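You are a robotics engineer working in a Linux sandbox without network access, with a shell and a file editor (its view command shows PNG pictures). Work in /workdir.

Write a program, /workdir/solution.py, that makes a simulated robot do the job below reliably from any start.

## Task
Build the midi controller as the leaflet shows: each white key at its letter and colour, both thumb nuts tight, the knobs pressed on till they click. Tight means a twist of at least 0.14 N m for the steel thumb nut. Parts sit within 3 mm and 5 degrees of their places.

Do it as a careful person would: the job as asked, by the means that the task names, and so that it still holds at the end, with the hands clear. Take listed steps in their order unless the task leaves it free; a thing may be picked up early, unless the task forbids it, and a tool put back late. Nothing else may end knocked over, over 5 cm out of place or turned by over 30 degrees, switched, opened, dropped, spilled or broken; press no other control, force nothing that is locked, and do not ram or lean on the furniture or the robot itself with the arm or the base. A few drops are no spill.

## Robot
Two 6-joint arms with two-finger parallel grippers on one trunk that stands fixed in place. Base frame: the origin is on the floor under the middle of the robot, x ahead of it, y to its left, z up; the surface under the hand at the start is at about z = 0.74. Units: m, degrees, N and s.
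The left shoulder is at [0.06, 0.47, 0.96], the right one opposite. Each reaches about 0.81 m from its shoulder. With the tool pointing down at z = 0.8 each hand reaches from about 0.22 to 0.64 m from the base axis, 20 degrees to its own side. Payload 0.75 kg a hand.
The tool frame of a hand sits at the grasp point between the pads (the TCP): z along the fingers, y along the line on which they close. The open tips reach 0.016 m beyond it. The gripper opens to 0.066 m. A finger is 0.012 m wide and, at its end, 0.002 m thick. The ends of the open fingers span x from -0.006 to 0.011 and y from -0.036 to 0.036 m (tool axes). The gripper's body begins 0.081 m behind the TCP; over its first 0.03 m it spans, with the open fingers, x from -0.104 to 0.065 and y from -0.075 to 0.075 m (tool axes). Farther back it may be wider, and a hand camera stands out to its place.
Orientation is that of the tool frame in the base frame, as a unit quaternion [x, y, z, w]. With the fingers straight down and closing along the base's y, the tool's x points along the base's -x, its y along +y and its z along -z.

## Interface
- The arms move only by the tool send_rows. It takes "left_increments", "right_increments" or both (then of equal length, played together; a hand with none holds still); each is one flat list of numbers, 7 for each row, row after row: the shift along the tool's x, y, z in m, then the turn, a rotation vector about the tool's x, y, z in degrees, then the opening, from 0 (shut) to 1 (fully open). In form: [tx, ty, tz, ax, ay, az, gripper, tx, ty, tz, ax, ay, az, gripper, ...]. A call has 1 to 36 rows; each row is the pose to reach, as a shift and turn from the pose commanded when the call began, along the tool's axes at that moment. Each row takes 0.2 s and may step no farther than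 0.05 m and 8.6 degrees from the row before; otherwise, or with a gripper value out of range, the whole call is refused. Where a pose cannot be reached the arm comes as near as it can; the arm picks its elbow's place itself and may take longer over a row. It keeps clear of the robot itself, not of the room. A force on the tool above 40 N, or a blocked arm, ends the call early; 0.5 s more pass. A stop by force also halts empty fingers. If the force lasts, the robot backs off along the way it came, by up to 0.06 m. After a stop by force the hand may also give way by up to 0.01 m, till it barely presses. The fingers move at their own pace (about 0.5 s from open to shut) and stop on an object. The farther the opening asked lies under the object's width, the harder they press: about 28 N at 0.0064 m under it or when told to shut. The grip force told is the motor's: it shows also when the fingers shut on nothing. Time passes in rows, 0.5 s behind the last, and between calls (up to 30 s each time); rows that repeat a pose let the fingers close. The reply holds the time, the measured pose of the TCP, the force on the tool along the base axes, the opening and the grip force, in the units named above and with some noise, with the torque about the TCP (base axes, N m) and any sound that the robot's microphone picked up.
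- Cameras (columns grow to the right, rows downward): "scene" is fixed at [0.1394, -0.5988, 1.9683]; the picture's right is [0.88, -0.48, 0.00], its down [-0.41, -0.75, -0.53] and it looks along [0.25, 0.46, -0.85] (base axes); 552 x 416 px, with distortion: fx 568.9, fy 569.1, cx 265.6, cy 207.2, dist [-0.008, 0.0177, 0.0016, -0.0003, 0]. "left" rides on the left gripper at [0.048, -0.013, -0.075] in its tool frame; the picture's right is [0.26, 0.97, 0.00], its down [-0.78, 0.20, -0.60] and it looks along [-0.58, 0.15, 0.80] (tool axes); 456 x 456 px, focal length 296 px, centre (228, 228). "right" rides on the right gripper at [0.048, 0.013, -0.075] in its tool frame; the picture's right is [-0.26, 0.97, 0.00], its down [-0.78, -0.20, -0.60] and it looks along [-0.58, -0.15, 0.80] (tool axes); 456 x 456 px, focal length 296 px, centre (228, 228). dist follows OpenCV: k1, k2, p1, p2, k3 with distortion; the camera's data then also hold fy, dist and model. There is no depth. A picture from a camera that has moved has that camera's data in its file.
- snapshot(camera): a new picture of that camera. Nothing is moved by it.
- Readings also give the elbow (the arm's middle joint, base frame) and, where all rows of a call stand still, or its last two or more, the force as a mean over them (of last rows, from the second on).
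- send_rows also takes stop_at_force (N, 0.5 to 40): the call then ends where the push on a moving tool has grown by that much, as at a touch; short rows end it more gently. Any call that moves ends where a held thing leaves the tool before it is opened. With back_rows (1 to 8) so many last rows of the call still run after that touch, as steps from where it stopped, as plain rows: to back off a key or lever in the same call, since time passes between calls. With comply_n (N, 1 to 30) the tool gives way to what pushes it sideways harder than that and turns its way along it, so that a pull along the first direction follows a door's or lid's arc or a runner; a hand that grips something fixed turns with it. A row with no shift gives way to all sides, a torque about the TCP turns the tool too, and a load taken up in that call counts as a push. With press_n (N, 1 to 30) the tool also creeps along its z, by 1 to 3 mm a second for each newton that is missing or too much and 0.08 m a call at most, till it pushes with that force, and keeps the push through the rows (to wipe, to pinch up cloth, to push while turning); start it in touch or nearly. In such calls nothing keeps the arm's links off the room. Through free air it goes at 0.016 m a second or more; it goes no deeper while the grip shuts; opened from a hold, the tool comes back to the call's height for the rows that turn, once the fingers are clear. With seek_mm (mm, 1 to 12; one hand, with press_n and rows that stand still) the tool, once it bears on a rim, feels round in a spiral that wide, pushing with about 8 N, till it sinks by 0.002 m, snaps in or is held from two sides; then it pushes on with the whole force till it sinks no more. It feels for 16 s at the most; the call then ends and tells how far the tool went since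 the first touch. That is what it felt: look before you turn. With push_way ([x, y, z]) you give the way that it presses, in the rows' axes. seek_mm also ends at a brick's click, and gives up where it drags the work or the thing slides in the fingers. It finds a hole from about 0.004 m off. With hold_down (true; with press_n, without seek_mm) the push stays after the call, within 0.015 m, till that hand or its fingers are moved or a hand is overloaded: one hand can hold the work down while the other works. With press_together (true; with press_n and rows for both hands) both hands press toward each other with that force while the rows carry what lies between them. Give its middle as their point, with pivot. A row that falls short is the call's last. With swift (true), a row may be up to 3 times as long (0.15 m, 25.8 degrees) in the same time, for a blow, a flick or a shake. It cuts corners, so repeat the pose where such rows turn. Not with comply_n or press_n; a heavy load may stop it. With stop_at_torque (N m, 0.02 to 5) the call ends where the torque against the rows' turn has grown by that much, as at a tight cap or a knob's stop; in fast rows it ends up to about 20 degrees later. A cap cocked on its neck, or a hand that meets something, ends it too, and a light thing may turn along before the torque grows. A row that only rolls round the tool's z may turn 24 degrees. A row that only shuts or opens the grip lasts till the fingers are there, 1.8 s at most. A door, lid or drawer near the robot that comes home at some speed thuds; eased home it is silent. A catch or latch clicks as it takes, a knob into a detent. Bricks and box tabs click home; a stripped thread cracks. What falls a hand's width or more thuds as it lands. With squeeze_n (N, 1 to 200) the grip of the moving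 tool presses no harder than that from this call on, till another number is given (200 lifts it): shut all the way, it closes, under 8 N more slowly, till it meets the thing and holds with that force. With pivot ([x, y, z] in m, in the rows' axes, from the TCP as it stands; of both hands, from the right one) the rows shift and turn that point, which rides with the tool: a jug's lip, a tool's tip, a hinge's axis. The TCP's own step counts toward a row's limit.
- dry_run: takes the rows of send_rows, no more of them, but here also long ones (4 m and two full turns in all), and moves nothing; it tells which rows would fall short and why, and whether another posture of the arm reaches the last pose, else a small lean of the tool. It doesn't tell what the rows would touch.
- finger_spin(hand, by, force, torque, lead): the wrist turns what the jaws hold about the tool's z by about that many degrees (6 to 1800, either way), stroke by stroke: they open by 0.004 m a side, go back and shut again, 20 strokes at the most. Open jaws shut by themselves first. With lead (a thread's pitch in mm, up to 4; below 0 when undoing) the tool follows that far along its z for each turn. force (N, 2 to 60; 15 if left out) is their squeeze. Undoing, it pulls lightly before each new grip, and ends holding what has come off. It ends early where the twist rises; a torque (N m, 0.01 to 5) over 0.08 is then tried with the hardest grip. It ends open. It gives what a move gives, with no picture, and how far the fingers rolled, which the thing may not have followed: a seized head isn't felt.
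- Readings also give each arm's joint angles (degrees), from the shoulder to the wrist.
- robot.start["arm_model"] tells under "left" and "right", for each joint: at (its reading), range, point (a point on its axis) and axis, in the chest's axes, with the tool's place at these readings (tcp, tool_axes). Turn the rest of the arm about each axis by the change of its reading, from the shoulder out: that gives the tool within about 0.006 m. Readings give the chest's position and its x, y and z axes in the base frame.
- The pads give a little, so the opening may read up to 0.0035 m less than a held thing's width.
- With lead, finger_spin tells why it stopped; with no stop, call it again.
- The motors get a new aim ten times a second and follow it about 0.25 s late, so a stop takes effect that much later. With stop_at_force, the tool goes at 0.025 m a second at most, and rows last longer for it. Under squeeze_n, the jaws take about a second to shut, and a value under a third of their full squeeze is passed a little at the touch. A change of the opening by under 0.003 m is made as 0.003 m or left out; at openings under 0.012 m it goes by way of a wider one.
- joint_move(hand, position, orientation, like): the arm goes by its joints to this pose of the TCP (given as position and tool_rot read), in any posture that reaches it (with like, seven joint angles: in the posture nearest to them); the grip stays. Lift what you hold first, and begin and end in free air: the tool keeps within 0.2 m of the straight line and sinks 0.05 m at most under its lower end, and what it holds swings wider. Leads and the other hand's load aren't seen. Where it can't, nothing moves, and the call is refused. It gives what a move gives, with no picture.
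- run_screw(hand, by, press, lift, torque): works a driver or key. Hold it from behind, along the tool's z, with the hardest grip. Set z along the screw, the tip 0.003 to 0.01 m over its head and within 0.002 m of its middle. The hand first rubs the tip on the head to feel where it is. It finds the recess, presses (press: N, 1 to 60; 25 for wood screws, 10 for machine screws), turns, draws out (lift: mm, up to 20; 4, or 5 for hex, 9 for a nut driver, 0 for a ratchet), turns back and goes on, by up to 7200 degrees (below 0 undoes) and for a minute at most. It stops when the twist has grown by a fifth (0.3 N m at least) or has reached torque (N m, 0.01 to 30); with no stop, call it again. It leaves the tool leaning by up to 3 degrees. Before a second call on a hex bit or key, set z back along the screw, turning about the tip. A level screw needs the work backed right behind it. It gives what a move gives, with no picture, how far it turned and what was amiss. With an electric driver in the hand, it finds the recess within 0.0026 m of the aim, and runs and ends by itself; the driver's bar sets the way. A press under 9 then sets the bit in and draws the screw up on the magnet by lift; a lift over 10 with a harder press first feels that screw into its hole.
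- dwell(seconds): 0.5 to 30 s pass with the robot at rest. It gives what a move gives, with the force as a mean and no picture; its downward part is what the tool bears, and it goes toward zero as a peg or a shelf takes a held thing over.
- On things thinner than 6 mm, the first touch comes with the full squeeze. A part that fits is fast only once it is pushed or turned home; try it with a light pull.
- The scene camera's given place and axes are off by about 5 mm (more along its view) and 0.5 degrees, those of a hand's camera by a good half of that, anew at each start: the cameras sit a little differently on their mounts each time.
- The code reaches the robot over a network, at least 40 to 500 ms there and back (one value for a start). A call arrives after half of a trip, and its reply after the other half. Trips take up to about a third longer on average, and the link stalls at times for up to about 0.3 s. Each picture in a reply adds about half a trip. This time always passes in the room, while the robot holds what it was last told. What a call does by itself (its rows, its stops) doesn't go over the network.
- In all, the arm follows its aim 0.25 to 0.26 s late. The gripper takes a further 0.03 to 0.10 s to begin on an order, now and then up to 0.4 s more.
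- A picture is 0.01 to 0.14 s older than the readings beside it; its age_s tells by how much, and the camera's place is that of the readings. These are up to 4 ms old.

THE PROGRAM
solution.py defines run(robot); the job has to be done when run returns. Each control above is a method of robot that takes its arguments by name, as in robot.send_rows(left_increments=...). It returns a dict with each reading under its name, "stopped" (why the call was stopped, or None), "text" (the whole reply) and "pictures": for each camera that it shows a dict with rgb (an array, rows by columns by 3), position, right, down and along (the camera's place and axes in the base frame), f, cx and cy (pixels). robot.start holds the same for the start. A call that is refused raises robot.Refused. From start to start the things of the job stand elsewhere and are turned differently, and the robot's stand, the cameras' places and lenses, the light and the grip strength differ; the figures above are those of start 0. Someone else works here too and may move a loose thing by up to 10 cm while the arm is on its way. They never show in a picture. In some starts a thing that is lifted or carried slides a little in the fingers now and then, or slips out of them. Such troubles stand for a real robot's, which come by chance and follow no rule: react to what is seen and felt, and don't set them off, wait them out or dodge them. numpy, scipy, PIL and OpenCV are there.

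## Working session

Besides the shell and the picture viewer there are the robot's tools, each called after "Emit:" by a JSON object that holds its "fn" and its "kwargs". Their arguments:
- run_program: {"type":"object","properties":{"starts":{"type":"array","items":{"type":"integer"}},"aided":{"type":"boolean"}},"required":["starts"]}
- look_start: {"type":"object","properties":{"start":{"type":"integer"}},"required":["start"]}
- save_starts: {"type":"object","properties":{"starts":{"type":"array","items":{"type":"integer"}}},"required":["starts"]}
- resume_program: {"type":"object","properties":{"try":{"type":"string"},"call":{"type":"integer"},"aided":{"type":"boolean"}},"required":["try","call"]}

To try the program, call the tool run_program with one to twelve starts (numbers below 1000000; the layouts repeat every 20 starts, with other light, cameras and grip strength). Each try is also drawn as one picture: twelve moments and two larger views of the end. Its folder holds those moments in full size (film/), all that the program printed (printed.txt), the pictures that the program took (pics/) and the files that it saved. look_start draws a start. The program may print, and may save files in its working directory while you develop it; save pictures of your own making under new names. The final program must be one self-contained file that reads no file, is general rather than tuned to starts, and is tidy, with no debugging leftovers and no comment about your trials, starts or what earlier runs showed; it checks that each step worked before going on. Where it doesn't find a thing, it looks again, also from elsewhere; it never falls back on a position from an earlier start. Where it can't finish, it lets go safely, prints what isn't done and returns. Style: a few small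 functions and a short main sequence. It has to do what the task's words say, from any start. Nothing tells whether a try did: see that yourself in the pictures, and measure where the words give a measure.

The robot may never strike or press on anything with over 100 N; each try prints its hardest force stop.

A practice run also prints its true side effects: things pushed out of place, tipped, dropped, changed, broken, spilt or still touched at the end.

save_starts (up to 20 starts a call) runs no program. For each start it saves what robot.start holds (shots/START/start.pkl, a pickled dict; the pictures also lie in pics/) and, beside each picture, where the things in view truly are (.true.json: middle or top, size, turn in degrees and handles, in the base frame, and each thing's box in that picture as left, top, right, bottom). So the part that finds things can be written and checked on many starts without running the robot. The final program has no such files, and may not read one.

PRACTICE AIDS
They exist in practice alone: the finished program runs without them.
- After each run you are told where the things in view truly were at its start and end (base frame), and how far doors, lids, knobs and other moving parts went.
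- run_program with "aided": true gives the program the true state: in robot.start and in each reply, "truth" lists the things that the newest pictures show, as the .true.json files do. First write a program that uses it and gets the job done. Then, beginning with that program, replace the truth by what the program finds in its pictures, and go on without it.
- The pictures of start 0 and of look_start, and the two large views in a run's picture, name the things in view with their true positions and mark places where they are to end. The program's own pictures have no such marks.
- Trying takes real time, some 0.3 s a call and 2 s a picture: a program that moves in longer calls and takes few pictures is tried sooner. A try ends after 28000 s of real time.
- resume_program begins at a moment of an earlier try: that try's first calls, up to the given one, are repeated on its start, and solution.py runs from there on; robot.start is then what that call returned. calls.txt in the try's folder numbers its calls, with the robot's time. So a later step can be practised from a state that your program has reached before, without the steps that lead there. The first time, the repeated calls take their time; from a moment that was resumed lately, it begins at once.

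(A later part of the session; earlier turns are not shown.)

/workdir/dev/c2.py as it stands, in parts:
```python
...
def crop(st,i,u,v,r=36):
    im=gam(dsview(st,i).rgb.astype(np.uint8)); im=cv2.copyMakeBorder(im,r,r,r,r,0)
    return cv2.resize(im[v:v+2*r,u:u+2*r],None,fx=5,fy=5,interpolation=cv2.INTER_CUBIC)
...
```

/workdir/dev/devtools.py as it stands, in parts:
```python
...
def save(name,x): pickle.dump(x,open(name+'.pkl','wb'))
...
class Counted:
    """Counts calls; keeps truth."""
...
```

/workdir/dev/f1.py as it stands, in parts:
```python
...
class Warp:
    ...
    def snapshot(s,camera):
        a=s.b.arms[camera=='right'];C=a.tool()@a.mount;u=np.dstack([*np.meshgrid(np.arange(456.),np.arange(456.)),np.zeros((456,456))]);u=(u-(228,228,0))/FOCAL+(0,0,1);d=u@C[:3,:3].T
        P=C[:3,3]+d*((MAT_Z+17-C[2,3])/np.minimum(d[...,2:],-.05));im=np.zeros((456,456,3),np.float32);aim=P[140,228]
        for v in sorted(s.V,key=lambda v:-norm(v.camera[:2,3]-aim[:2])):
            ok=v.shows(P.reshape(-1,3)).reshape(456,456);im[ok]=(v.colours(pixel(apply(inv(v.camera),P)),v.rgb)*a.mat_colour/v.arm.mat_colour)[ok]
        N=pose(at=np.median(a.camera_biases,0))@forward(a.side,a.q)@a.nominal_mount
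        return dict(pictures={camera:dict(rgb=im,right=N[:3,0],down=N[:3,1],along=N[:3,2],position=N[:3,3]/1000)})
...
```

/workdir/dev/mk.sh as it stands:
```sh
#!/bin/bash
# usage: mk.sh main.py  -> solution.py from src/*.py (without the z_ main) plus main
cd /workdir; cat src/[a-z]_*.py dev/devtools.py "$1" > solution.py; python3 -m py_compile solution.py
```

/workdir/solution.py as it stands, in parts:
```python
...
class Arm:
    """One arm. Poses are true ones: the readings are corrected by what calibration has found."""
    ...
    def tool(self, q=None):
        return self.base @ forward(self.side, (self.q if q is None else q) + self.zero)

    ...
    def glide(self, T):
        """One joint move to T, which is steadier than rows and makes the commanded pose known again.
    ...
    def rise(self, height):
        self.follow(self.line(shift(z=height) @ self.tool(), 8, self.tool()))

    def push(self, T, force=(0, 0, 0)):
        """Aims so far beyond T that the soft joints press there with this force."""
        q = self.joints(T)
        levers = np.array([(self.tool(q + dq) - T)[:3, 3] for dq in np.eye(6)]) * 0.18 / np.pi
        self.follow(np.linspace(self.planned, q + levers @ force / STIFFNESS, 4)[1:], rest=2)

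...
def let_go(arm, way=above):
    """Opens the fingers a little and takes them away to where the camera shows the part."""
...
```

```bash
cd /workdir; python3 - <<'E'
from PIL import Image
import glob
fs=sorted(glob.glob('runs/039_start303/pics/*_right.png'))
ss=sorted(glob.glob('runs/039_start303/pics/*_scene.png'))
W=Image.new('RGB',(456*4,456+345))
for i,f in enumerate(fs): W.paste(Image.open(f),(456*i,0))
for i,f in enumerate(ss): W.paste(Image.open(f).crop((150,50,450,277)).resize((456,345)),(456*i,456))
W.save('v/a.png')
E
grep -n "" runs/038_start303/calls.txt | sed -n 1040,1085p | cut -c1-220; cat runs/038_start303/printed.txt; cat src/e_arm.py
```

```text
1040:1040 1531.1 s snapshot
1041:1041 1532.5 s joint_move
1042:1042 1533.3 s joint_move
1043:1043 1534.4 s dwell
1044:1044 1535.3 s joint_move
1045:1045 1536.1 s joint_move
1046:1046 1537.3 s dwell
1047:1047 1538.1 s joint_move
1048:1048 1539.0 s joint_move
1049:1049 1540.1 s dwell
1050:1050 1541.0 s joint_move
1051:1051 1541.8 s joint_move
1052:1052 1543.0 s dwell
1053:1053 1543.8 s joint_move
1054:1054 1544.7 s joint_move
1055:1055 1545.8 s dwell
1056:1056 1546.6 s joint_move
1057:1057 1547.4 s joint_move
1058:1058 1547.5 s snapshot
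1059:1059 1548.6 s send_rows
1060:1060 1550.1 s send_rows
1061:1061 1552.8 s send_rows
1062:1062 1554.2 s send_rows
1063:1063 1555.5 s send_rows
1064:1064 1556.4 s joint_move
1065:1065 1559.6 s send_rows
1066:1066 1559.7 s snapshot
1067:1067 1561.8 s send_rows
1068:1068 1561.9 s snapshot
1069:1069 1594.4 s send_rows
1070:1070 1594.5 s snapshot
1071:1071 1626.8 s send_rows
1072:1072 1627.0 s snapshot
1073:1073 1629.4 s send_rows
1074:1074 1629.6 s snapshot
1075:1075 1642.7 s send_rows
1076:1076 1642.8 s snapshot
1077:1077 1645.3 s send_rows
1078:1078 1645.4 s snapshot
1079:1079 1652.1 s send_rows
1080:1080 1652.2 s snapshot
1081:1081 1655.9 s send_rows
1082:1082 1656.0 s snapshot
1083:1083 1657.6 s send_rows
1084:1084 1658.4 s joint_move
1085:1085 1659.3 s joint_move
contact strip: in place
C key: in place
D key: in place
E key: in place
F key: in place
G key: in place
A key: in place
B key: in place
high C key: in place
C# key: in place
D# key: in place
F# key: in place
G# key: in place
A# key: in place
control rail: the control rail has turned in the fingers
control rail: stopped in row 8 (right hand): the held thing left the tool; the commanded pose is now the measured one
control rail: in place
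left thumb nut: twist 0.41 N m
left thumb nut: in place
right thumb nut: twist 0.38 N m
right thumb nut: in place
orange knob: in place
green knob: in place
The controller is built.
# ---------------------------------------------------------------- the arms

# How far the joints' zero points, the camera's mount and the arm's base may be from their nominal values.
ERROR_SPREAD = np.array([0.01, 1, 1, 4, 2, 3, 2, 2, 5, 0.3, 0.3, 0.3, 30, 30, 2, 0.5, 0.5, 6])
JOINT_LOW, JOINT_HIGH = np.array([-120, -60, -30, -85, 8, -170]), np.array([120, 100, 150, 85, 118, 170])
FULL_OPENING, FULL_STRETCH = 66.0, 601.0
STIFFNESS = np.array([1.4, 1.4, 1.4, 2.5, 2.5, 2.5])  # N m for each degree that a joint is off its aim


class Stuck(Exception):
    """The job cannot go on."""


class Mishap(Exception):
    """A step did not go as planned."""


def vector(values):
    return [float(v) for v in np.ravel(values)]


def reading_pose(reply, side):
    return pose(Rotation.from_quat(reply[side + '_tool_rot']).as_matrix(), np.array(reply[side + '_position']) * 1000)


def camera_pose(picture):
    axes = np.array([picture['right'], picture['down'], picture['along']]).T
    return pose(Rotation.from_matrix(axes).as_matrix(), np.array(picture['position']) * 1000)


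def friction(q):
    """Where the joints come to rest against their aims: a droop under gravity, give or take the friction."""
    out = (UPPER * np.sin(np.radians(q[1] + CRANK)) + FORE * np.sin(np.radians(q[1] + q[2]))) / 580
    return np.array([0, 1.35 * out, 0.4, 0, 0, 0]), np.array([0.3, 0.3 + 0.5 * out, 0.35, 0.1, 0.1, 0.25])


class Arm:
    """One arm. Poses are true ones: the readings are corrected by what calibration has found."""

    def __init__(self, robot, side):
        self.robot, self.side = robot, side
        self.nominal_mount = shift(48.2, 12.75 * SIGN[side], -74.6) @ turn('z', 14.85 * SIGN[side] - 90) @ turn('x', 36.68) @ turn('z', 180)
        self.base, self.mount, self.zero = self.corrections(np.zeros(18))
        self.calibrated, self.mat_colour, self.camera_biases = False, np.array([85.0, 90.0, 73.0]), []
        self.grip, self.parked, self.clicked = FULL_OPENING, False, False
        self.held = self.gripped = self.in_hand = self.width = None
        self.note(robot.start, lost=True)

    def corrections(self, error):
        at = pose(at=shoulder(self.side))
        return at @ step(error[12:]) @ inv(at), self.nominal_mount @ step(error[6:12]), error[:6]

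    def note(self, reply, lost=False):
        self.reply, read = reply, reading_pose(reply, self.side)
        self.q = inverse(self.side, read)
        self.opening = reply[self.side + '_gripper_width'] * 1000
        self.force = np.array(reply[self.side + '_contact_force'])
        self.clicked |= any(sound in reply['text'] for sound in ('snap', 'click'))
        trace(self, 'reply', self.q)  # DEV
        if lost or reply.get('stopped'):
            self.commanded, self.planned, self.synced = read, self.q, False
        if reply.get('stopped') and not lost:
            raise Mishap(reply['stopped'])

    def tool(self, q=None):
        return self.base @ forward(self.side, (self.q if q is None else q) + self.zero)

    def joints(self, T):
        return inverse(self.side, inv(self.base) @ T) - self.zero

    def reaches(self, T, spare=0):
        q = self.joints(T)
        return stretch(self.side, inv(self.base) @ T) < FULL_STRETCH - spare and (q > JOINT_LOW).all() and (q < JOINT_HIGH).all() and self.free(T)

    def free(self, T):
        """Whether the hand at T keeps off the robot's trunk."""
        T = inv(self.base) @ T
        return T[0, 3] > 400 or not TRUNK.contains(apply(T, hand_shape(30).skin), 12).any()

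    def send(self, aims):
        """Plays joint aims as rows."""
        for k in range(0, len(aims), 16):
            poses = [forward(self.side, q) for q in aims[k:k + 16]]
            rows = [np.r_[gap(self.commanded, T) / (1000, 1000, 1000, 1, 1, 1), min(1, self.grip / FULL_OPENING)] for T in poses]
            try:
                reply = self.robot.send_rows(**{self.side + '_increments': vector(rows)})
            except self.robot.Refused as refusal:
                self.note(self.reply, lost=True)
                raise Mishap(str(refusal)) from refusal
            self.commanded = poses[-1]
            self.note(reply)

    def aim(self, q):
        """The aim that brings the joints to q from where they were last headed, against droop and friction."""
        droop, drag = friction(q)
        moved = q - self.planned
        self.planned = q
        aim = q - droop + drag * np.sign(moved) * (abs(moved) > 0.02)
        aim[2] = max(aim[2], CRANK + 9)
        return aim

    def follow(self, path, rest=0):
        """Goes through the joint positions of path, in rows short enough for the robot, and stands for rest rows."""
        aims, last = [], inverse(self.side, self.commanded)
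        for q in path:
            aim = self.aim(q)
            d = gap(forward(self.side, last), forward(self.side, last + (aim - last) / 10)) * 10
            n = int(max(norm(d[:3]) / 42, norm(d[3:]) / 7.8)) + 1
            aims += [last + (aim - last) * (i + 1) / n for i in range(n)]
            last = aim
        self.send(aims + [last] * rest)

        self.grip = opening
        self.follow([], rest=3)

    def glide(self, T):
        """One joint move to T, which is steadier than rows and makes the commanded pose known again.
        Close to the other arm it may be refused, and rows have to do."""
        headed, aim = self.planned, forward(self.side, self.aim(self.joints(T)))
        try:
            reply = self.robot.joint_move(hand=self.side, position=vector(aim[:3, 3] / 1000), like=self.reply[self.side + '_joint angles'],
                                          orientation=vector(Rotation.from_matrix(aim[:3, :3]).as_quat()))
        except self.robot.Refused:
            log('  refused')  # DEV
            self.planned = headed
            self.follow([self.joints(T)], rest=2)
        else:
            self.commanded, self.synced = aim, True
            self.note(reply)

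    def settle(self, goal, points, tolerance):
        """Comes down on goal from a short run-up till these points of the tool are over their places. Returns the aim for that."""
        aim = goal
        for attempt in range(12):
            self.glide(self.tool(self.joints(shift(z=12) @ aim) + (0.6, 0, 0, 0, 0, 0)))
            self.glide(aim)
            self.note(self.robot.dwell(seconds=0.5))  # the joints creep on for a moment
            miss = apply(self.tool(), points) - apply(goal, points)
            if norm(miss * (1, 1, 0.3)).max() < tolerance * (1 + attempt / 10):
                break
            aim = aim @ step(gap(self.tool(), goal) * (0.5 if attempt else 0.9))
        log('settle', attempt, miss.ravel())  # DEV
        return shift(z=-miss[:, 2].mean()) @ aim

    def line(self, goal, stride=15, start=None):
        start = self.tool(self.planned) if start is None else start
        d = gap(start, goal)
        n = int(max(norm(d[:3]) / stride, norm(d[3:]) / 6)) + 1
        return [self.joints(start @ step(d * (i + 1) / n)) for i in range(n)]

    def raised(self, T, floor):
        """T, lifted till the hand and what it holds are above floor, and drawn in if that is out of reach."""
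        points = HAND_POINTS if self.held is None else np.r_[HAND_POINTS, apply(self.in_hand, self.held.corners)]
        T = shift(z=max(0, floor - apply(T, points)[:, 2].min())) @ T
        inward = unit((shoulder(self.side) - T[:3, 3] + HAND * T[:3, 2]) * (1, 1, 0))
        return pose(at=inward * 1.1 * max(0, stretch(self.side, inv(self.base) @ T) - FULL_STRETCH)) @ T

    def travel(self, goal, floor=MAT_Z + 85):
        """Goes up, over at a height that clears the kit, and down to goal."""
        self.parked = False
        if not self.synced:
            self.follow(self.line(self.raised(self.tool(), floor), 30))
            self.glide(self.tool(self.planned))
        start, end = self.raised(self.tool(self.planned), floor), self.raised(goal, floor)
        a, b = self.joints(start), self.joints(end)
        n = int(abs((b - a) / (3.5, 4, 5, 7, 7, 7.3)).max()) + 1
        over = [self.joints(self.raised(self.tool(a + (b - a) * (i + 1) / n), floor)) for i in range(n)]
        self.follow(self.line(start, 30) + over + self.line(goal, 25, end), rest=2)

    def rise(self, height):
        self.follow(self.line(shift(z=height) @ self.tool(), 8, self.tool()))

    def push(self, T, force=(0, 0, 0)):
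        """Aims so far beyond T that the soft joints press there with this force."""
        q = self.joints(T)
        levers = np.array([(self.tool(q + dq) - T)[:3, 3] for dq in np.eye(6)]) * 0.18 / np.pi
        self.follow(np.linspace(self.planned, q + levers @ force / STIFFNESS, 4)[1:], rest=2)

    def take(self, part, in_hand):
        self.held, self.width, self.gripped, self.in_hand, self.clicked = part, self.opening, in_hand, in_hand, False

    def empty(self):
        """Whether the fingers have lost what they held."""
        return abs(self.opening - self.width) > 3.6

    def park(self):
        if not self.parked:
            self.travel(shift(230, -430 * SIGN[self.side], 930) @ DOWN, MAT_Z + 120)
        self.parked = True

    def look(self):
        picture = self.robot.snapshot(camera=self.side)['pictures'][self.side]
        if not self.calibrated:
            self.camera_biases.append((camera_pose(picture) - reading_pose(self.reply, self.side) @ self.nominal_mount)[:3, 3])
        q = inverse(self.side, pose(at=-np.median(self.camera_biases, 0)) @ camera_pose(picture) @ inv(self.nominal_mount))
        view = View(picture['rgb'], self.tool(q) @ self.mount, finger_mask(self.mount, self.opening, 6 if self.calibrated else 14))
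        view.q, view.tool, view.arm = q, self.tool(q), self
        trace(self, 'look', q)  # DEV
        return view


@functools.cache
def hand_shape(opening):
    s = Shape()
    for side in (-1, 1):
        def slab(x0, x1, thickness, z):
            return lifted(rect(x0, x1, side * opening / 2, side * (opening / 2 + thickness)), z)
        s.hull(np.r_[slab(-2.8, 7.5, 2, 16.5), slab(-24, 20.6, 28, -45)])
        s.hull(np.r_[slab(-24, 28, 28, -45), slab(-32, 32, 42, -81)])
    s.block(rect(-104, 65, -75, 75), -130, -81)
    s.block(rect(30, 68, -35, 35), -90, -73)
    return s


def trunk_shape():
    s = Shape()
    s.block(rect(0, 172, -700, 700), 700, 832)
    for side in SIGN:
        s.block(circle(*shoulder(side)[:2], 112, 8), 830, 870)
    return s


TRUNK = trunk_shape()
HAND_POINTS = np.array([(x, y, -81) for x in (-104, 65) for y in (-75, 75)] + [(x, y, 16) for x in (-3, 8) for y in (-35, 35)])


def viewpoints(arm, target, distance, floor, rolls=range(0, 360, 30)):
    """Poses that show target where the fingers leave the picture free, each with its look's slant from the vertical."""
    ray = arm.mount[:3, :3] @ unit((0, -0.3, 1))
    upright = pose(Rotation.align_vectors([(0, 0, 1)], [ray])[0].as_matrix()) @ pose(at=-arm.mount[:3, 3] - distance * ray)
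    found = []
    for slant, azimuth in [(0, 0)] + list(itertools.product((10, 20, 30, 40, 50), range(0, 360, 20))):
        lean = pose(at=target) @ turn('z', azimuth) @ turn('y', slant) @ turn('z', -azimuth)
        for roll in rolls:
            T = lean @ turn('z', roll) @ DOWN @ upright
            if apply(T, HAND_POINTS)[:, 2].min() > floor and arm.reaches(T, 11):
                found.append((slant, T))
    return found
```

View /workdir/v/a.png

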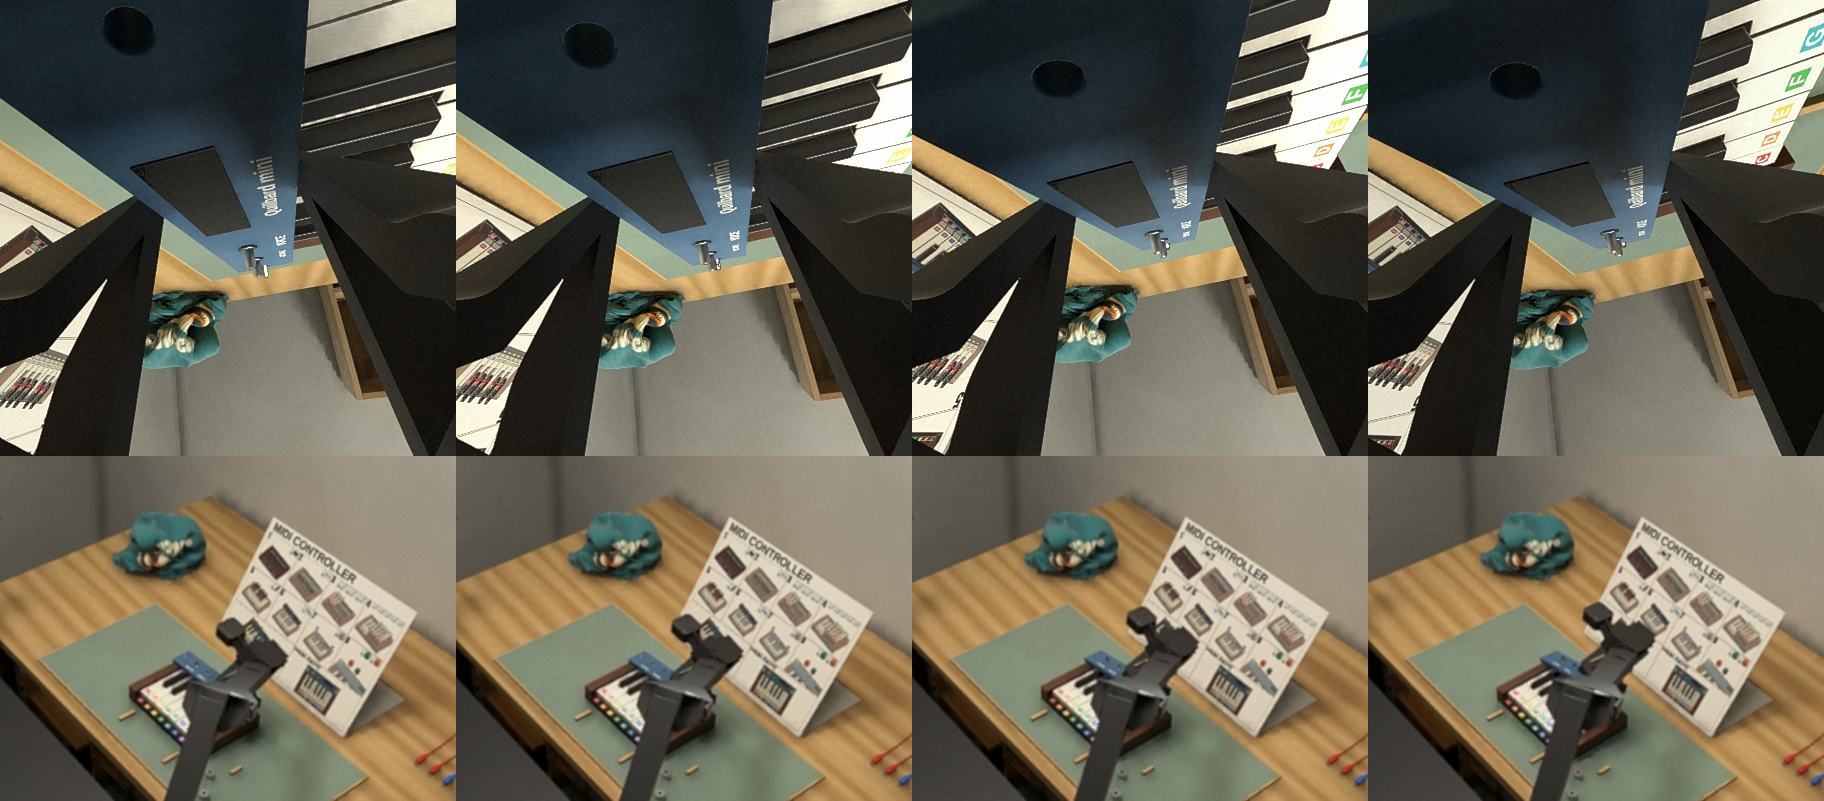

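```bash
cd /workdir; cat src/j_fasten.py src/g_bench.py; grep -n "" runs/038_start303/calls.txt | sed -n 985,1041p | cut -c1-60 | awk '{printf "%s %s | ", $1, $4} END{print ""}'; ls runs/038_start303/pics | grep -E "^(9[6-9]|10[0-9])[0-9]" | grep png
```

```text
# ---------------------------------------------------------------- nuts and knobs

# The wrist's friction reads as 0.09 N m, so this reading means a twist well over the 0.14 N m that are asked for.
TIGHT = 0.26


def best_stroke(bench, nut):
    """The arm and the longest run of tool poses, in the nut's seat, that turn it clockwise."""
    seat, runs = bench.case @ nut.seat, []
    for arm, pitch, flip in itertools.product(bench.arms, range(0, 46, 5), (0, 1)):
        grip, run = Grip((pitch / 14, 0, 6), 20, pitch, flip).T, []
        for yaw in np.arange(360, -360, -7.5):
            tool = turn('z', yaw) @ grip
            q = arm.joints(seat @ tool)
            fine = arm.reaches(seat @ tool, 11) and abs(q[3]) < 60 and q[4] > 20 and abs(q[5]) < 160
            if run and abs(q[5] - arm.joints(seat @ run[-1])[5]) > 90:
                run = []
            run = run + [tool] if fine and bench.clear(hand_shape(31), seat @ tool, nut) else []
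            runs.append((min(len(run), 25) - pitch / 7, arm, run[-25:]))
    _, arm, run = max(runs, key=lambda run: run[0])
    if len(run) < 5:
        raise Stuck(f'the {nut.name} is out of reach')
    return arm, run


def turn_once(arm, stroke):
    """Grips the nut, turns it through the stroke or till it resists, and goes back. Returns the last twist in N m and two views."""
    arm.glide(stroke[0])
    arm.set_grip(0)
    log('  turn', round(arm.opening, 1), end=' ')  # DEV
    for k in range(1, len(stroke), 3):
        arm.follow([arm.joints(tool) for tool in stroke[k:k + 3]])
        twist = arm.reply[arm.side + '_moment'][2]
        log(twist, end=' ')  # DEV
        if twist > TIGHT:
            break
    log(round(arm.opening, 1), gap(stroke[min(k + 2, len(stroke) - 1)] @ PADS, arm.tool() @ PADS)[:3])  # DEV
    arm.set_grip(31)
    return twist, views_along(arm, stroke[k::-1])


def views_along(arm, tools):
    """Pictures from where the hand is and from the last of these poses."""
    first = arm.look()
    arm.follow([arm.joints(tool) for tool in tools], rest=2)
    return [first, arm.look()]


def standing(bench, views, part):
    """Sees where a nut or knob stands. Returns its height over its seat."""
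    see_case(bench, views, part)
    seat = bench.case @ part.seat
    starts = [seat @ shift(z=z) for z in (0, 3, 6)] + [part.T]
    found = max((fit(views, part.shape, T, seat, (1.5, 1.5, 8, 0.5, 0.5, 9), bench.others(part), (5, 3, 2)) for T in starts), key=lambda found: found.share)
    log('  stands', round(found.share, 2), gap(seat, found.T)[:3])  # DEV
    if found.share < 0.35:
        raise Mishap(f'the {part.name} is not to be seen in its place')
    part.T = pose(seat[:3, :3], found.T[:3, 3])
    return gap(seat, found.T)[2]


def tighten(bench, nut):
    """Turns the nut down till it has resisted three strokes."""
    arm, stroke = best_stroke(bench, nut)
    log('STROKE', arm.side, len(stroke), stroke[0][:3, 2], 't', arm.reply['clock'])  # DEV
    over = [shift(z=25) @ bench.case @ nut.seat @ tool for tool in stroke[:14]]
    arm.grip = 45
    bench.use(arm).travel(over[-1])
    twists, height = [0], standing(bench, views_along(arm, over[::-1]), nut)
    arm.grip = 31
    arm.follow(arm.line(shift(z=-height) @ nut.T @ stroke[0], 8))
    while not nut.fast and len(twists) * len(stroke) < 600:
        twist, views = turn_once(arm, [shift(z=-height) @ nut.T @ tool for tool in stroke])
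        twists.append(twist)
        height = standing(bench, views, nut)
        nut.fast = height < 2 and sum(twist > TIGHT for twist in twists[-5:]) >= 3
    shot(views[-1], [bench.others(nut)[0], (nut.shape, nut.T)], 'tight ' + nut.name)  # DEV
    arm.rise(40)
    print(f'{nut.name}: twist {max(twists):.2f} N m')


def press(bench, knob):
    """Grips the knob where it stands and presses harder and harder till it clicks."""
    seat = bench.case @ knob.seat
    options = holds(bench, knob, seat)
    arm, grip = min(options, key=lambda hold: options[hold] + 4 * hold[1].T[2, 2])
    tool = inv(seat) @ stance(bench, arm, knob, grip.T, grip.width, seat)[1] @ grip.T
    arm.grip = FULL_OPENING
    bench.use(arm).travel(vantage(seat @ tool))
    height = standing(bench, [arm.look()], knob)
    close_on(arm, shift(z=2 - height) @ knob.T @ tool, grip.width)
    goal, arm.clicked = arm.tool(), False
    for force in np.arange(1, 12, 1.5):
        arm.push(goal, (0, 0, -force))
        log('  press', force, (arm.tool() @ PADS - goal @ PADS)[:3, 3], arm.force, arm.q - arm.joints(goal))  # DEV
        if arm.clicked or arm.tool()[2, 3] < goal[2, 3] - 4:
            break
    home = arm.clicked or arm.force[2] > 17  # the pads slide down a knob that is home already
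    arm.push(arm.tool())
    let_go(arm)
    view = arm.look()
    knob.fast = standing(bench, [view], knob) < 4 and home
    shot(view, [bench.others(knob)[0], (knob.shape, knob.T)], 'pressed ' + knob.name)  # DEV
# ---------------------------------------------------------------- what is known of the table


class Bench:
    def __init__(self, robot):
        self.robot, self.arms, self.parts = robot, [Arm(robot, side) for side in SIGN], kit()
        self.case = self.home = self.ground = self.before = None
        self.bare, self.offsets = np.zeros(GRID.shape[:2], bool), itertools.cycle((0, 25, -25))

    def others(self, part=None):
        """The case with what is in it, then the parts that lie about, all but this part."""
        parts = [p for p in self.parts if p is not part and all(p is not arm.held for arm in self.arms)]
        return [(assembly(tuple(p for p in parts if p.seated)), self.case)] + [(p.shape, p.T) for p in parts if not p.seated and p.T is not None]

    def clear(self, shape, T, part=None, margin=1.0):
        """Whether the shape at T keeps off the ground and off everything but part."""
        skin = apply(T, shape.skin)
        ground = np.min([self.ground[tuple(cells(skin[:, :2] + doubt).T)] for doubt in circle(0, 0, 10, 4)], axis=0)
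        return ((skin[:, 2] > ground + margin).all()
                and not any(shape.touches(other, inv(T) @ at, margin) for other, at in self.others(part)))

    def partner(self, arm):
        return self.arms[1 - self.arms.index(arm)]

    def holder(self):
        return next((arm for arm in self.arms if arm.held), None)

    def use(self, arm):
        self.partner(arm).park()
        return arm

    def nearest_arm(self, point):
        return self.use(min(self.arms, key=lambda arm: norm(apply(arm.base, shoulder(arm.side)) - point)))

    def map(self, views):
        """The plan of the table in these views; notes where it is bare."""
        plan = floor_plan(views, MAT_Z + 10)
        bare = np.where(self.ground == MAT_Z, plan['mat'], plan['table'] & (self.ground > 0))
        self.bare = np.where(plan['seen'], bare, self.bare)
        return plan

    def vacate(self, part):
        """Notes as bare the place that the part leaves, unless it lay on something."""
        corners = apply(part.T, part.corners)
        if corners[:, 2].min() < MAT_Z + 4:
            self.bare |= heights([(part.shape, part.T)], 8) > 0


PADS = shift(2.4, 0, 12)
HELD_SPREAD = np.array([2, 0.4, 2, 0.7, 3, 0.5])


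def see_case(bench, views, part=None):
    """Corrects the case's pose by views of it. Returns whether it was there."""
    (shape, T), *others = bench.others(part)
    view = views[-1]
    if part is not None and part.T is not None:
        others.append((part.shape, view.tool @ view.arm.in_hand if part is view.arm.held else part.T))
    level, best = shift(*T[:2, 3], MAT_Z) @ turn('z', heading(T)), Fit(None)
    for span in (0, 12):
        if best.share < 0.65:
            start = slide(view, shape, level, span, 4, others) if span else level
            best = max(best, fit(views, shape, start, level, (5, 5, 1.5, 0.4, 0.4, 2), others, (10, 5, 3, 2)), key=lambda f: f.share)
    log('  case', round(best.share, 2), int(best.count), None if best.T is None else (gap(T, best.T), round(best.T[2, 3] - MAT_Z, 1)))  # DEV
    if best.share > 0.42 and best.count > 25:
        bench.case = best.T
    return bench.case is best.T


def locate_case(bench, arm, part=None):
    """Looks for the case from above. Returns the view."""
    for dy in (0, 100, -100):
        for view in look_down(arm, bench.case[:3, 3] + (0, dy, 0), 280):
            if see_case(bench, [view], part):
                return view
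            bench.case = getattr(spot_case(view, bench.others(part)[0][0]), 'T', bench.case)
            if see_case(bench, [view], part):
                return view
    raise Mishap('the case is not to be seen')


def remember(bench, arm):
    """Keeps a picture of the case as it is now, against which a thing that falls on it will show."""
    bench.before = locate_case(bench, arm), bench.case


def see_pin(bench, view, part):
    """Shifts the case so that the stud or shaft for the held part is just where the view shows it."""
    tip, held = bench.case @ part.seat @ shift(z=part.entry), [(part.shape, view.tool @ view.arm.in_hand)]
    fits = [fit([view], PINS[part.kind], tip @ shift(x, y), tip, (2, 2, 0.05, 0.05, 0.05, 0.05), held, (4, 3, 2)) for x, y in circle(0, 0, 1, 4)]
    found = max(fits, key=lambda found: found.share)
    log('  pin', round(found.share, 2), int(found.count), gap(tip, found.T)[:2])  # DEV
    if found.share > 0.5:
        bench.case = pose(at=(found.T - tip)[:3, 3]) @ bench.case


def see_held(view):
    """Corrects the pose of the held part, which the pads leave free to slide and to pivot between them."""
    arm, best = view.arm, Fit(None)
    if arm.empty():
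        raise Mishap(f'the {arm.held.name} is no longer in the fingers')
    for slides in ((0,), (0, -5, 5)):
        for x, z, angle in itertools.product(slides, slides, (0,) if arm.held.round else (0, -8, 8)) if best.share < 0.62 else ():
            start = view.tool @ PADS @ shift(x, 0, z) @ turn('y', angle) @ inv(PADS) @ arm.gripped
            found = fit([view], arm.held.shape, start, start, HELD_SPREAD, (), (8, 5, 3, 2), inv(arm.gripped) @ PADS)
            found.score = found.share - 0.025 * np.hypot(x, z) - 0.01 * abs(angle)
            best = best_of([best, found])
    if best.share > 0.4:
        arm.in_hand = inv(view.tool) @ best.T
    moved = gap(PADS, arm.in_hand @ inv(arm.gripped) @ PADS)
    log('  held', round(best.share, 2), int(best.count), moved, 'w', round(arm.opening, 1))  # DEV
    if norm(moved / HELD_SPREAD) > 2:
        arm.gripped = arm.in_hand
    return view.tool @ arm.in_hand


def levelled(part, T):
    """T without the slight roll or lean that a fit leaves in a thing which lies flat."""
    middle = pose(at=apply(T, part.middle))
    if part.round:
        lean = np.degrees(np.arccos(T[2, 2].clip(-1, 1)))
        flat = 90 * round(lean / 90)
        lean = flat if abs(lean - flat) < 17 else lean
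        return middle @ turn('z', np.degrees(np.arctan2(T[1, 2], T[0, 2]))) @ turn('y', lean) @ pose(at=-part.middle)
    now = T[:3, min((1, 2), key=lambda k: abs(T[2, k]))]
    if abs(now[2]) > 0.1:
        return T
    return middle @ pose(Rotation.align_vectors([now * (1, 1, 0)], [now])[0].as_matrix()) @ inv(middle) @ T


def see_part(bench, view, part):
    """Fits the part near where it is thought to be."""
    others = bench.others(part)
    spread = ((6, 6, 2, 3, 2) if part.T[2, 2] > 0.7 else (5, 5, 5, 5, 5)) + (0.01 if part.round else 6,)
    fits = [fit([view], part.shape, T, part.T, spread, others, (8, 4, 3, 2)) for T in (part.T, slide(view, part.shape, part.T, 8, 0.1 if part.round else 6, others))]
    found = max(fits, key=lambda found: found.share)
    colours = colour_match(part, found.T, [view], others) * stands_out(part, found.T, [view], others)
    found.score = found.share * min(1, found.count / 15) * max(colours, 0.5 * (part.kind == 'nut'))  # steel mirrors what is round it
    log('  part', part.name, round(found.score, 2), round(found.share, 2), int(found.count), gap(part.T, found.T))  # DEV
    return found


def seat_fit(bench, views, part):
    """Fits the part in its seat or just over it."""
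    seat, others = bench.case @ part.seat, bench.others(part)
    spread = (0.7, 1.5 if part.kind == 'strip' else 0.7, 5, 1.5, 0.5 if part.round else 3, 0.5)
    starts = itertools.product({0, part.proud}, ((8, 5, 3, 2), (3, 2)))
    found = max((fit(views, part.shape, seat @ shift(z=z), seat, spread, others, reaches) for z, reaches in starts), key=lambda found: found.share)
    found.score = found.share * min(1, found.count / 12) * colour_match(part, found.T, views, others)
    log('  seat', part.name, round(found.score, 2), round(found.share, 2), int(found.count), (apply(inv(seat) @ found.T, part.holes) - part.holes).ravel())  # DEV
    return found


def sits(bench, views, part, found):
    """Whether this fit has the part in its seat."""
    seat = bench.case @ part.seat
    T = inv(seat) @ found.T
    miss = apply(T, part.holes) - part.holes
    sure = found.score > {'white': 0.6, 'black': 0.33}.get(part.kind, 0.4)
    hinged = part.kind != 'black' or any(pin_shows(seat, view) for view in views)
    return sure and hinged and T[2, 2] > 0.98 and abs(miss[:, :2]).max() < 2.2 and miss[:, 2].max() < 3.7 + part.proud


def inspect(bench, arm, part):
    """Makes sure, from near and from above, that the part is in its seat, and keeps a picture of the case as it is now."""
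    near = arm.look()
    see_case(bench, [near], part)
    against_case = inv(bench.case) @ near.camera
    far = locate_case(bench, arm, part)
    near.camera = bench.case @ against_case
    found = seat_fit(bench, [near, far], part)
    [shot(view, [bench.others(part)[0], (part.shape, found.T)], 'in ' + part.name) for view in (near, far)]  # DEV
    if not sits(bench, [near, far], part, found):
        raise Mishap(f'the {part.name} does not seem to sit right')
    part.T, part.seated, bench.before = found.T, True, (far, bench.case)


def look_closer(bench, part):
    """Looks from two sides at where the part seems to be, at the ends of a round one that lies. Returns whether it is there."""
    middle = apply(part.T, part.middle)
    arm = bench.nearest_arm(middle)
    aside = 0.75 * unit(part.T[:2, 2]) if part.round and abs(part.T[2, 2]) < 0.5 else np.array([0, 0.4])
    views, part.end_views = part.end_views + look_down(arm, middle, 185, -aside) + look_down(arm, middle, 185, aside), []
    near = len(views) and CASE.touches(part.shape, inv(bench.case) @ part.T, 30) and see_case(bench, views, part)
    others = bench.others(part)
    spots = [spot_under(part, part.T) @ shift(x) for x in ((0,) if part.round else (0, -15, 15))]
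    found = best_of([refine(part, views, part.T, others), identify(part, views, spots, others, bench.ground)])
    if near:
        seated = seat_fit(bench, views, part)
        benefit = 0.25 if part.kind == 'black' else 0.1  # between its neighbours a black key shows few edges
        part.seated = sits(bench, views, part, seated) and seated.score + benefit > found.score or sits(bench, views, part, found)
        found = seated if part.seated else found
    log('closer', part.name, part.seated, round(found.score, 2), found.T[:3, 3], found.T[:3, 2])  # DEV
    [shot(view, [(part.shape, found.T)], 'closer ' + part.name) for view in views]  # DEV
    part.T = levelled(part, found.T) if part.seated or found.score > 0.4 else None
    if part.seated:
        remember(bench, arm)
    return part.T is not None


def find(bench, part):
    """Looks for a part that has got away: in its seat, on the case and on the table round where it was last."""
    part.seated, arm = False, bench.use(bench.before[0].arm)
    arm.grip = FULL_OPENING
    arm.travel(bench.before[0].tool, MAT_Z + 140)
    view = arm.look()
    views = [view if see_case(bench, [view], part) else locate_case(bench, arm, part)]
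    changed = changes(views[0], bench.case, *bench.before)
    spots = patches(part, changed, changed, 2)
    if part.T is not None:
        spots.append(spot_under(part, part.T))
        last = spots[-1][:3, 3] + (0, 0, MAT_Z)
        views += [view for dx in (20, -60) for view in look_down(bench.nearest_arm(last), last + (dx, 0, 0))]
    others = bench.others(part)
    fits = [search(part, views, bench.map(views), others, bench.ground), identify(part, views, spots, others, bench.ground), seat_fit(bench, views[:1], part)]
    log('find', part.name, [(round(f.score, 2), None if f.T is None else f.T[:3, 3].round()) for f in fits], len(spots))  # DEV
    save('find%d' % bench.robot.n, dict(views=[pack(v) for v in views], before=pack(bench.before[0]), case_before=bench.before[1], state=state_of(bench), part=bench.parts.index(part), truth=bench.robot.truth))  # DEV
    for found in sorted(fits, key=lambda found: -found.score):
        part.T = found.T
        if found.score > 0.25 and look_closer(bench, part):
            return
    part.T = None


def spot_all(bench, views):
    """Finds the loose parts in these views: those that have stayed where they were, then the clear ones, then the rest.
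    Returns those that need a closer look."""
    plan, doubtful = bench.map(views), []
    loose = sorted((part for part in bench.parts if not part.seated), key=lambda part: -np.ptp(part.corners, axis=0)[0])
    for part in loose:
        if part.T is not None and refine(part, views, part.T, bench.others(part)).score < 0.4:
            part.T = None
    for sure, part in itertools.product((0.55, 0.25), loose):
        if part.T is None:
            found = search(part, views, plan, bench.others(part), bench.ground)
            log('spot', part.name, round(found.score, 2), None if found.T is None else (found.T[:3, 3], found.T[:3, 2]))  # DEV
            if found.score > sure:
                part.T = levelled(part, found.T)
                if found.score < 0.55 or part.T[2, 2] < 0.9:
                    doubtful.append(part)
    return doubtful


def survey(bench):
    """Looks over the whole table, each time from other places, and more closely at what is in doubt."""
    views, offset = [], next(bench.offsets)
    for arm in bench.arms:
        if not arm.calibrated:
            bench.case = bench.home = calibrate(bench.use(arm), bench.home)
        views += sweep(bench.use(arm), bench.home, offset)
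    if bench.ground is None:
        bench.ground = ground_plan(views)
    save('survey%d' % offset, dict(case=bench.case, views=[pack(v) for v in views]))  # DEV
    for part in spot_all(bench, views):
        look_closer(bench, part)


985:985 snapshot | 986:986 send_rows | 987:987 joint_move | 988:988 joint_move | 989:989 dwell | 990:990 joint_move | 991:991 send_rows | 992:992 send_rows | 993:993 send_rows | 994:994 send_rows | 995:995 send_rows | 996:996 snapshot | 997:997 joint_move | 998:998 joint_move | 999:999 dwell | 1000:1000 joint_move | 1001:1001 send_rows | 1002:1002 joint_move | 1003:1003 send_rows | 1004:1004 snapshot | 1005:1005 send_rows | 1006:1006 send_rows | 1007:1007 send_rows | 1008:1008 send_rows | 1009:1009 snapshot | 1010:1010 send_rows | 1011:1011 joint_move | 1012:1012 joint_move | 1013:1013 dwell | 1014:1014 joint_move | 1015:1015 joint_move | 1016:1016 dwell | 1017:1017 joint_move | 1018:1018 send_rows | 1019:1019 send_rows | 1020:1020 send_rows | 1021:1021 snapshot | 1022:1022 joint_move | 1023:1023 joint_move | 1024:1024 dwell | 1025:1025 joint_move | 1026:1026 joint_move | 1027:1027 dwell | 1028:1028 joint_move | 1029:1029 joint_move | 1030:1030 dwell | 1031:1031 joint_move | 1032:1032 joint_move | 1033:1033 dwell | 1034:1034 joint_move | 1035:1035 joint_move | 1036:1036 dwell | 1037:1037 joint_move | 1038:1038 joint_move | 1039:1039 dwell | 1040:1040 snapshot | 1041:1041 joint_move | 
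1002_right.png
1024_right.png
1027_right.png
1031_right.png
1035_right.png
1040_left.png
1044_left.png
1055_left.png
1063_left.png
1068_right.png
1080_right.png
1099_right.png
976_right.png
979_right.png
985_right.png
989_right.png
992_right.png
```

```bash
cd /workdir; cat > dev/m12.py <<'E'


def run(robot):
    r=Counted(robot);a=Arm(r,'right');a.grip=0
    a.glide(a.tool())
    def snap(): r.snapshot(camera='scene');r.snapshot(camera='right')
    low=a.tool();a.rise(15);print((a.tool()-low)[:3,3],a.force)
    a.push(low);print((a.tool()-low)[:3,3],a.force);snap()
    let_go(a);snap()
    a.rise(40);snap()
E
dev/mk.sh dev/m12.py; tail -12 solution.py
```

```text
SIG={(0.3344, 0.1139, 0.9953): 0, (0.3335, 0.1171, 1.0508): 1, (0.2883, 0.015, 1.0469): 2, (0.2776, 0.0818, 1.0841): 3, (0.342, 0.0878, 1.0338): 4, (0.3756, 0.1818, 1.0033): 5, (0.3418, 0.0884, 1.0255): 6, (0.35, 0.0401, 0.9662): 7, (0.3459, 0.0703, 1.0095): 8, (0.3408, 0.0925, 1.0078): 9, (0.3715, 0.1916, 1.0103): 10, (0.3274, 0.1335, 1.0185): 11, (0.3791, 0.1758, 0.9992): 12, (0.2857, 0.042, 1.0352): 13, (0.3362, 0.1101, 1.0368): 14, (0.3455, 0.0722, 1.023): 15, (0.28, 0.0715, 1.0535): 16, (0.3472, 0.0633, 0.9918): 17, (0.3449, 0.0767, 1.0289): 18, (0.3511, 0.0257, 0.9658): 19}
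def which(robot): return SIG[min(SIG,key=lambda s:norm(np.array(s)-robot.start["left_position"]))]


def run(robot):
    r=Counted(robot);a=Arm(r,'right');a.grip=0
    a.glide(a.tool())
    def snap(): r.snapshot(camera='scene');r.snapshot(camera='right')
    low=a.tool();a.rise(15);print((a.tool()-low)[:3,3],a.force)
    a.push(low);print((a.tool()-low)[:3,3],a.force);snap()
    let_go(a);snap()
    a.rise(40);snap()
```

Emit:
{"fn": "resume_program", "kwargs": {"try": "038_start303", "call": 1057}}

```text
start 303: the program ran to its end; ended at 1558 s after 13 calls; force stops 0; side effects: none; picture: runs/040_start303/film.png
truly, at the start (base frame, m): contact strip middle [0.45, -0.3, 0.762], turned -90.0 degrees; low c key middle [0.567, 0.203, 0.756], turned -90.0 degrees; black key middle [0.565, -0.22, 0.761], turned -90.0 degrees; d key middle [0.402, 0.151, 0.756], turned -90.0 degrees; black key middle [0.565, -0.261, 0.761], turned -90.0 degrees; e key middle [0.567, 0.099, 0.756], turned -90.0 degrees; f key middle [0.373, 0.348, 0.747], turned 132.0 degrees; black key middle [0.565, -0.302, 0.761], turned -90.0 degrees; g key middle [0.402, 0.099, 0.756], turned -90.0 degrees; black key middle [0.565, -0.343, 0.761], turned -90.0 degrees; a key middle [0.567, 0.151, 0.756], turned -90.0 degrees; black key middle [0.525, -0.399, 0.761], turned -114.0 degrees; b key middle [0.402, 0.203, 0.756], turned -90.0 degrees; high c key middle [0.632, 0.341, 0.747], turned 78.0 degrees; control rail middle [0.367, -0.06, 0.768], turned -90.0 degrees; steel thumb nut middle [0.399, -0.22, 0.757], turned 28.0 degrees
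truly, at the end (base frame, m): low c key middle [0.486, 0.021, 0.776], turned -90.0 degrees; black key middle [0.51, -0.016, 0.781], turned -90.0 degrees; d key middle [0.487, -0.002, 0.776], turned -90.0 degrees; black key middle [0.51, -0.057, 0.781], turned -89.0 degrees; e key middle [0.487, -0.025, 0.776], turned -90.0 degrees; f key middle [0.486, -0.049, 0.776], turned -90.0 degrees; black key middle [0.509, -0.111, 0.781], turned -90.0 degrees; g key middle [0.487, -0.072, 0.776], turned -90.0 degrees; black key middle [0.51, -0.084, 0.781], turned -90.0 degrees; a key middle [0.486, -0.096, 0.776], turned -90.0 degrees; black key middle [0.51, 0.012, 0.781], turned -90.0 degrees; control rail middle [0.541, -0.059, 0.811], turned -91.0 degrees; steel thumb nut middle [0.399, -0.22, 0.757], turned 28.0 degrees; steel thumb nut middle [0.356, -0.253, 0.757], turned -179.0 degrees; orange knob middle [0.344, -0.288, 0.757], turned -5.0 degrees; green knob middle [0.527, -0.486, 0.748], turned -157.0 degrees
[-2.4  0.3  7.6] [ 1.8  3.3 -6.8]
[-1.4 -0.2  0.2] [-1.1  0.6  4. ]
```

```bash
cd /workdir; cp dev/final_037.py solution.py; python3 - <<'E'
from PIL import Image
import glob
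fs=sorted(glob.glob('runs/040_start303/pics/*_right.png'))
ss=sorted(glob.glob('runs/040_start303/pics/*_scene.png'))
W=Image.new('RGB',(456*3,456+345))
for i,f in enumerate(fs): W.paste(Image.open(f),(456*i,0))
for i,f in enumerate(ss): W.paste(Image.open(f).crop((150,50,450,277)).resize((456,345)),(456*i,456))
W.save('v/a.png')
E
grep -n -i "rail" src/d_kit.py
```

```text
14:SHAFTS, SHAFT_Y, RAIL_TOP, SHAFT_TIP, KNOB_TOP = {'orange': -66.3, 'green': -26.3}, 2.2, 9.5, 23.0, 17.0
79:def rail_shape():
81:    s.block(rect(-118, 118, -23, 23), 0, RAIL_TOP)
82:    s.loop(rect(-118, 118, -23, 23), RAIL_TOP, (-1, 0, 1))
83:    s.walls(rect(-118, 118, -23, 23), 0, RAIL_TOP, 8)
84:    s.loop(rect(12.25, 78.35, -4.2, 15.85), RAIL_TOP, spacing=1.5)
86:        s.loop(circle(x, 0, 3.28, 14), RAIL_TOP, DARK)
88:        s.block(circle(x, SHAFT_Y, 2.76, 8), RAIL_TOP - 1, SHAFT_TIP)
197:    rail = shift(STUD_X, 0, CHEEK_TOP) @ across
204:    parts += [Part('control rail', 'rail', rail_shape(), 'blue', rail, [(-STUD_Y, 0), (STUD_Y, 0), (0, 0)], STUD_TIP - CHEEK_TOP, 6,
206:    parts += [Part(side + ' thumb nut', 'nut', round_shape([(7, 0, 5), (10, 5, 16)], (0, 16)), 'steel', rail @ shift(STUD_Y * SIGN[side], 0, RAIL_TOP),
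207:                   [(0, 0)], STUD_TIP - CHEEK_TOP - RAIL_TOP, 4, [((0, 0, 5), 20, 0)]) for side in SIGN]
208:    parts += [Part(colour + ' knob', 'knob', round_shape([(9, 0, KNOB_TOP)], (0,)), colour, rail @ shift(x, SHAFT_Y, RAIL_TOP + 2.5),
209:                   [(0, 0)], SHAFT_TIP - RAIL_TOP - 2.5, 4, [((0, 0, 5), 18, 0)]) for colour, x in SHAFTS.items()]
```

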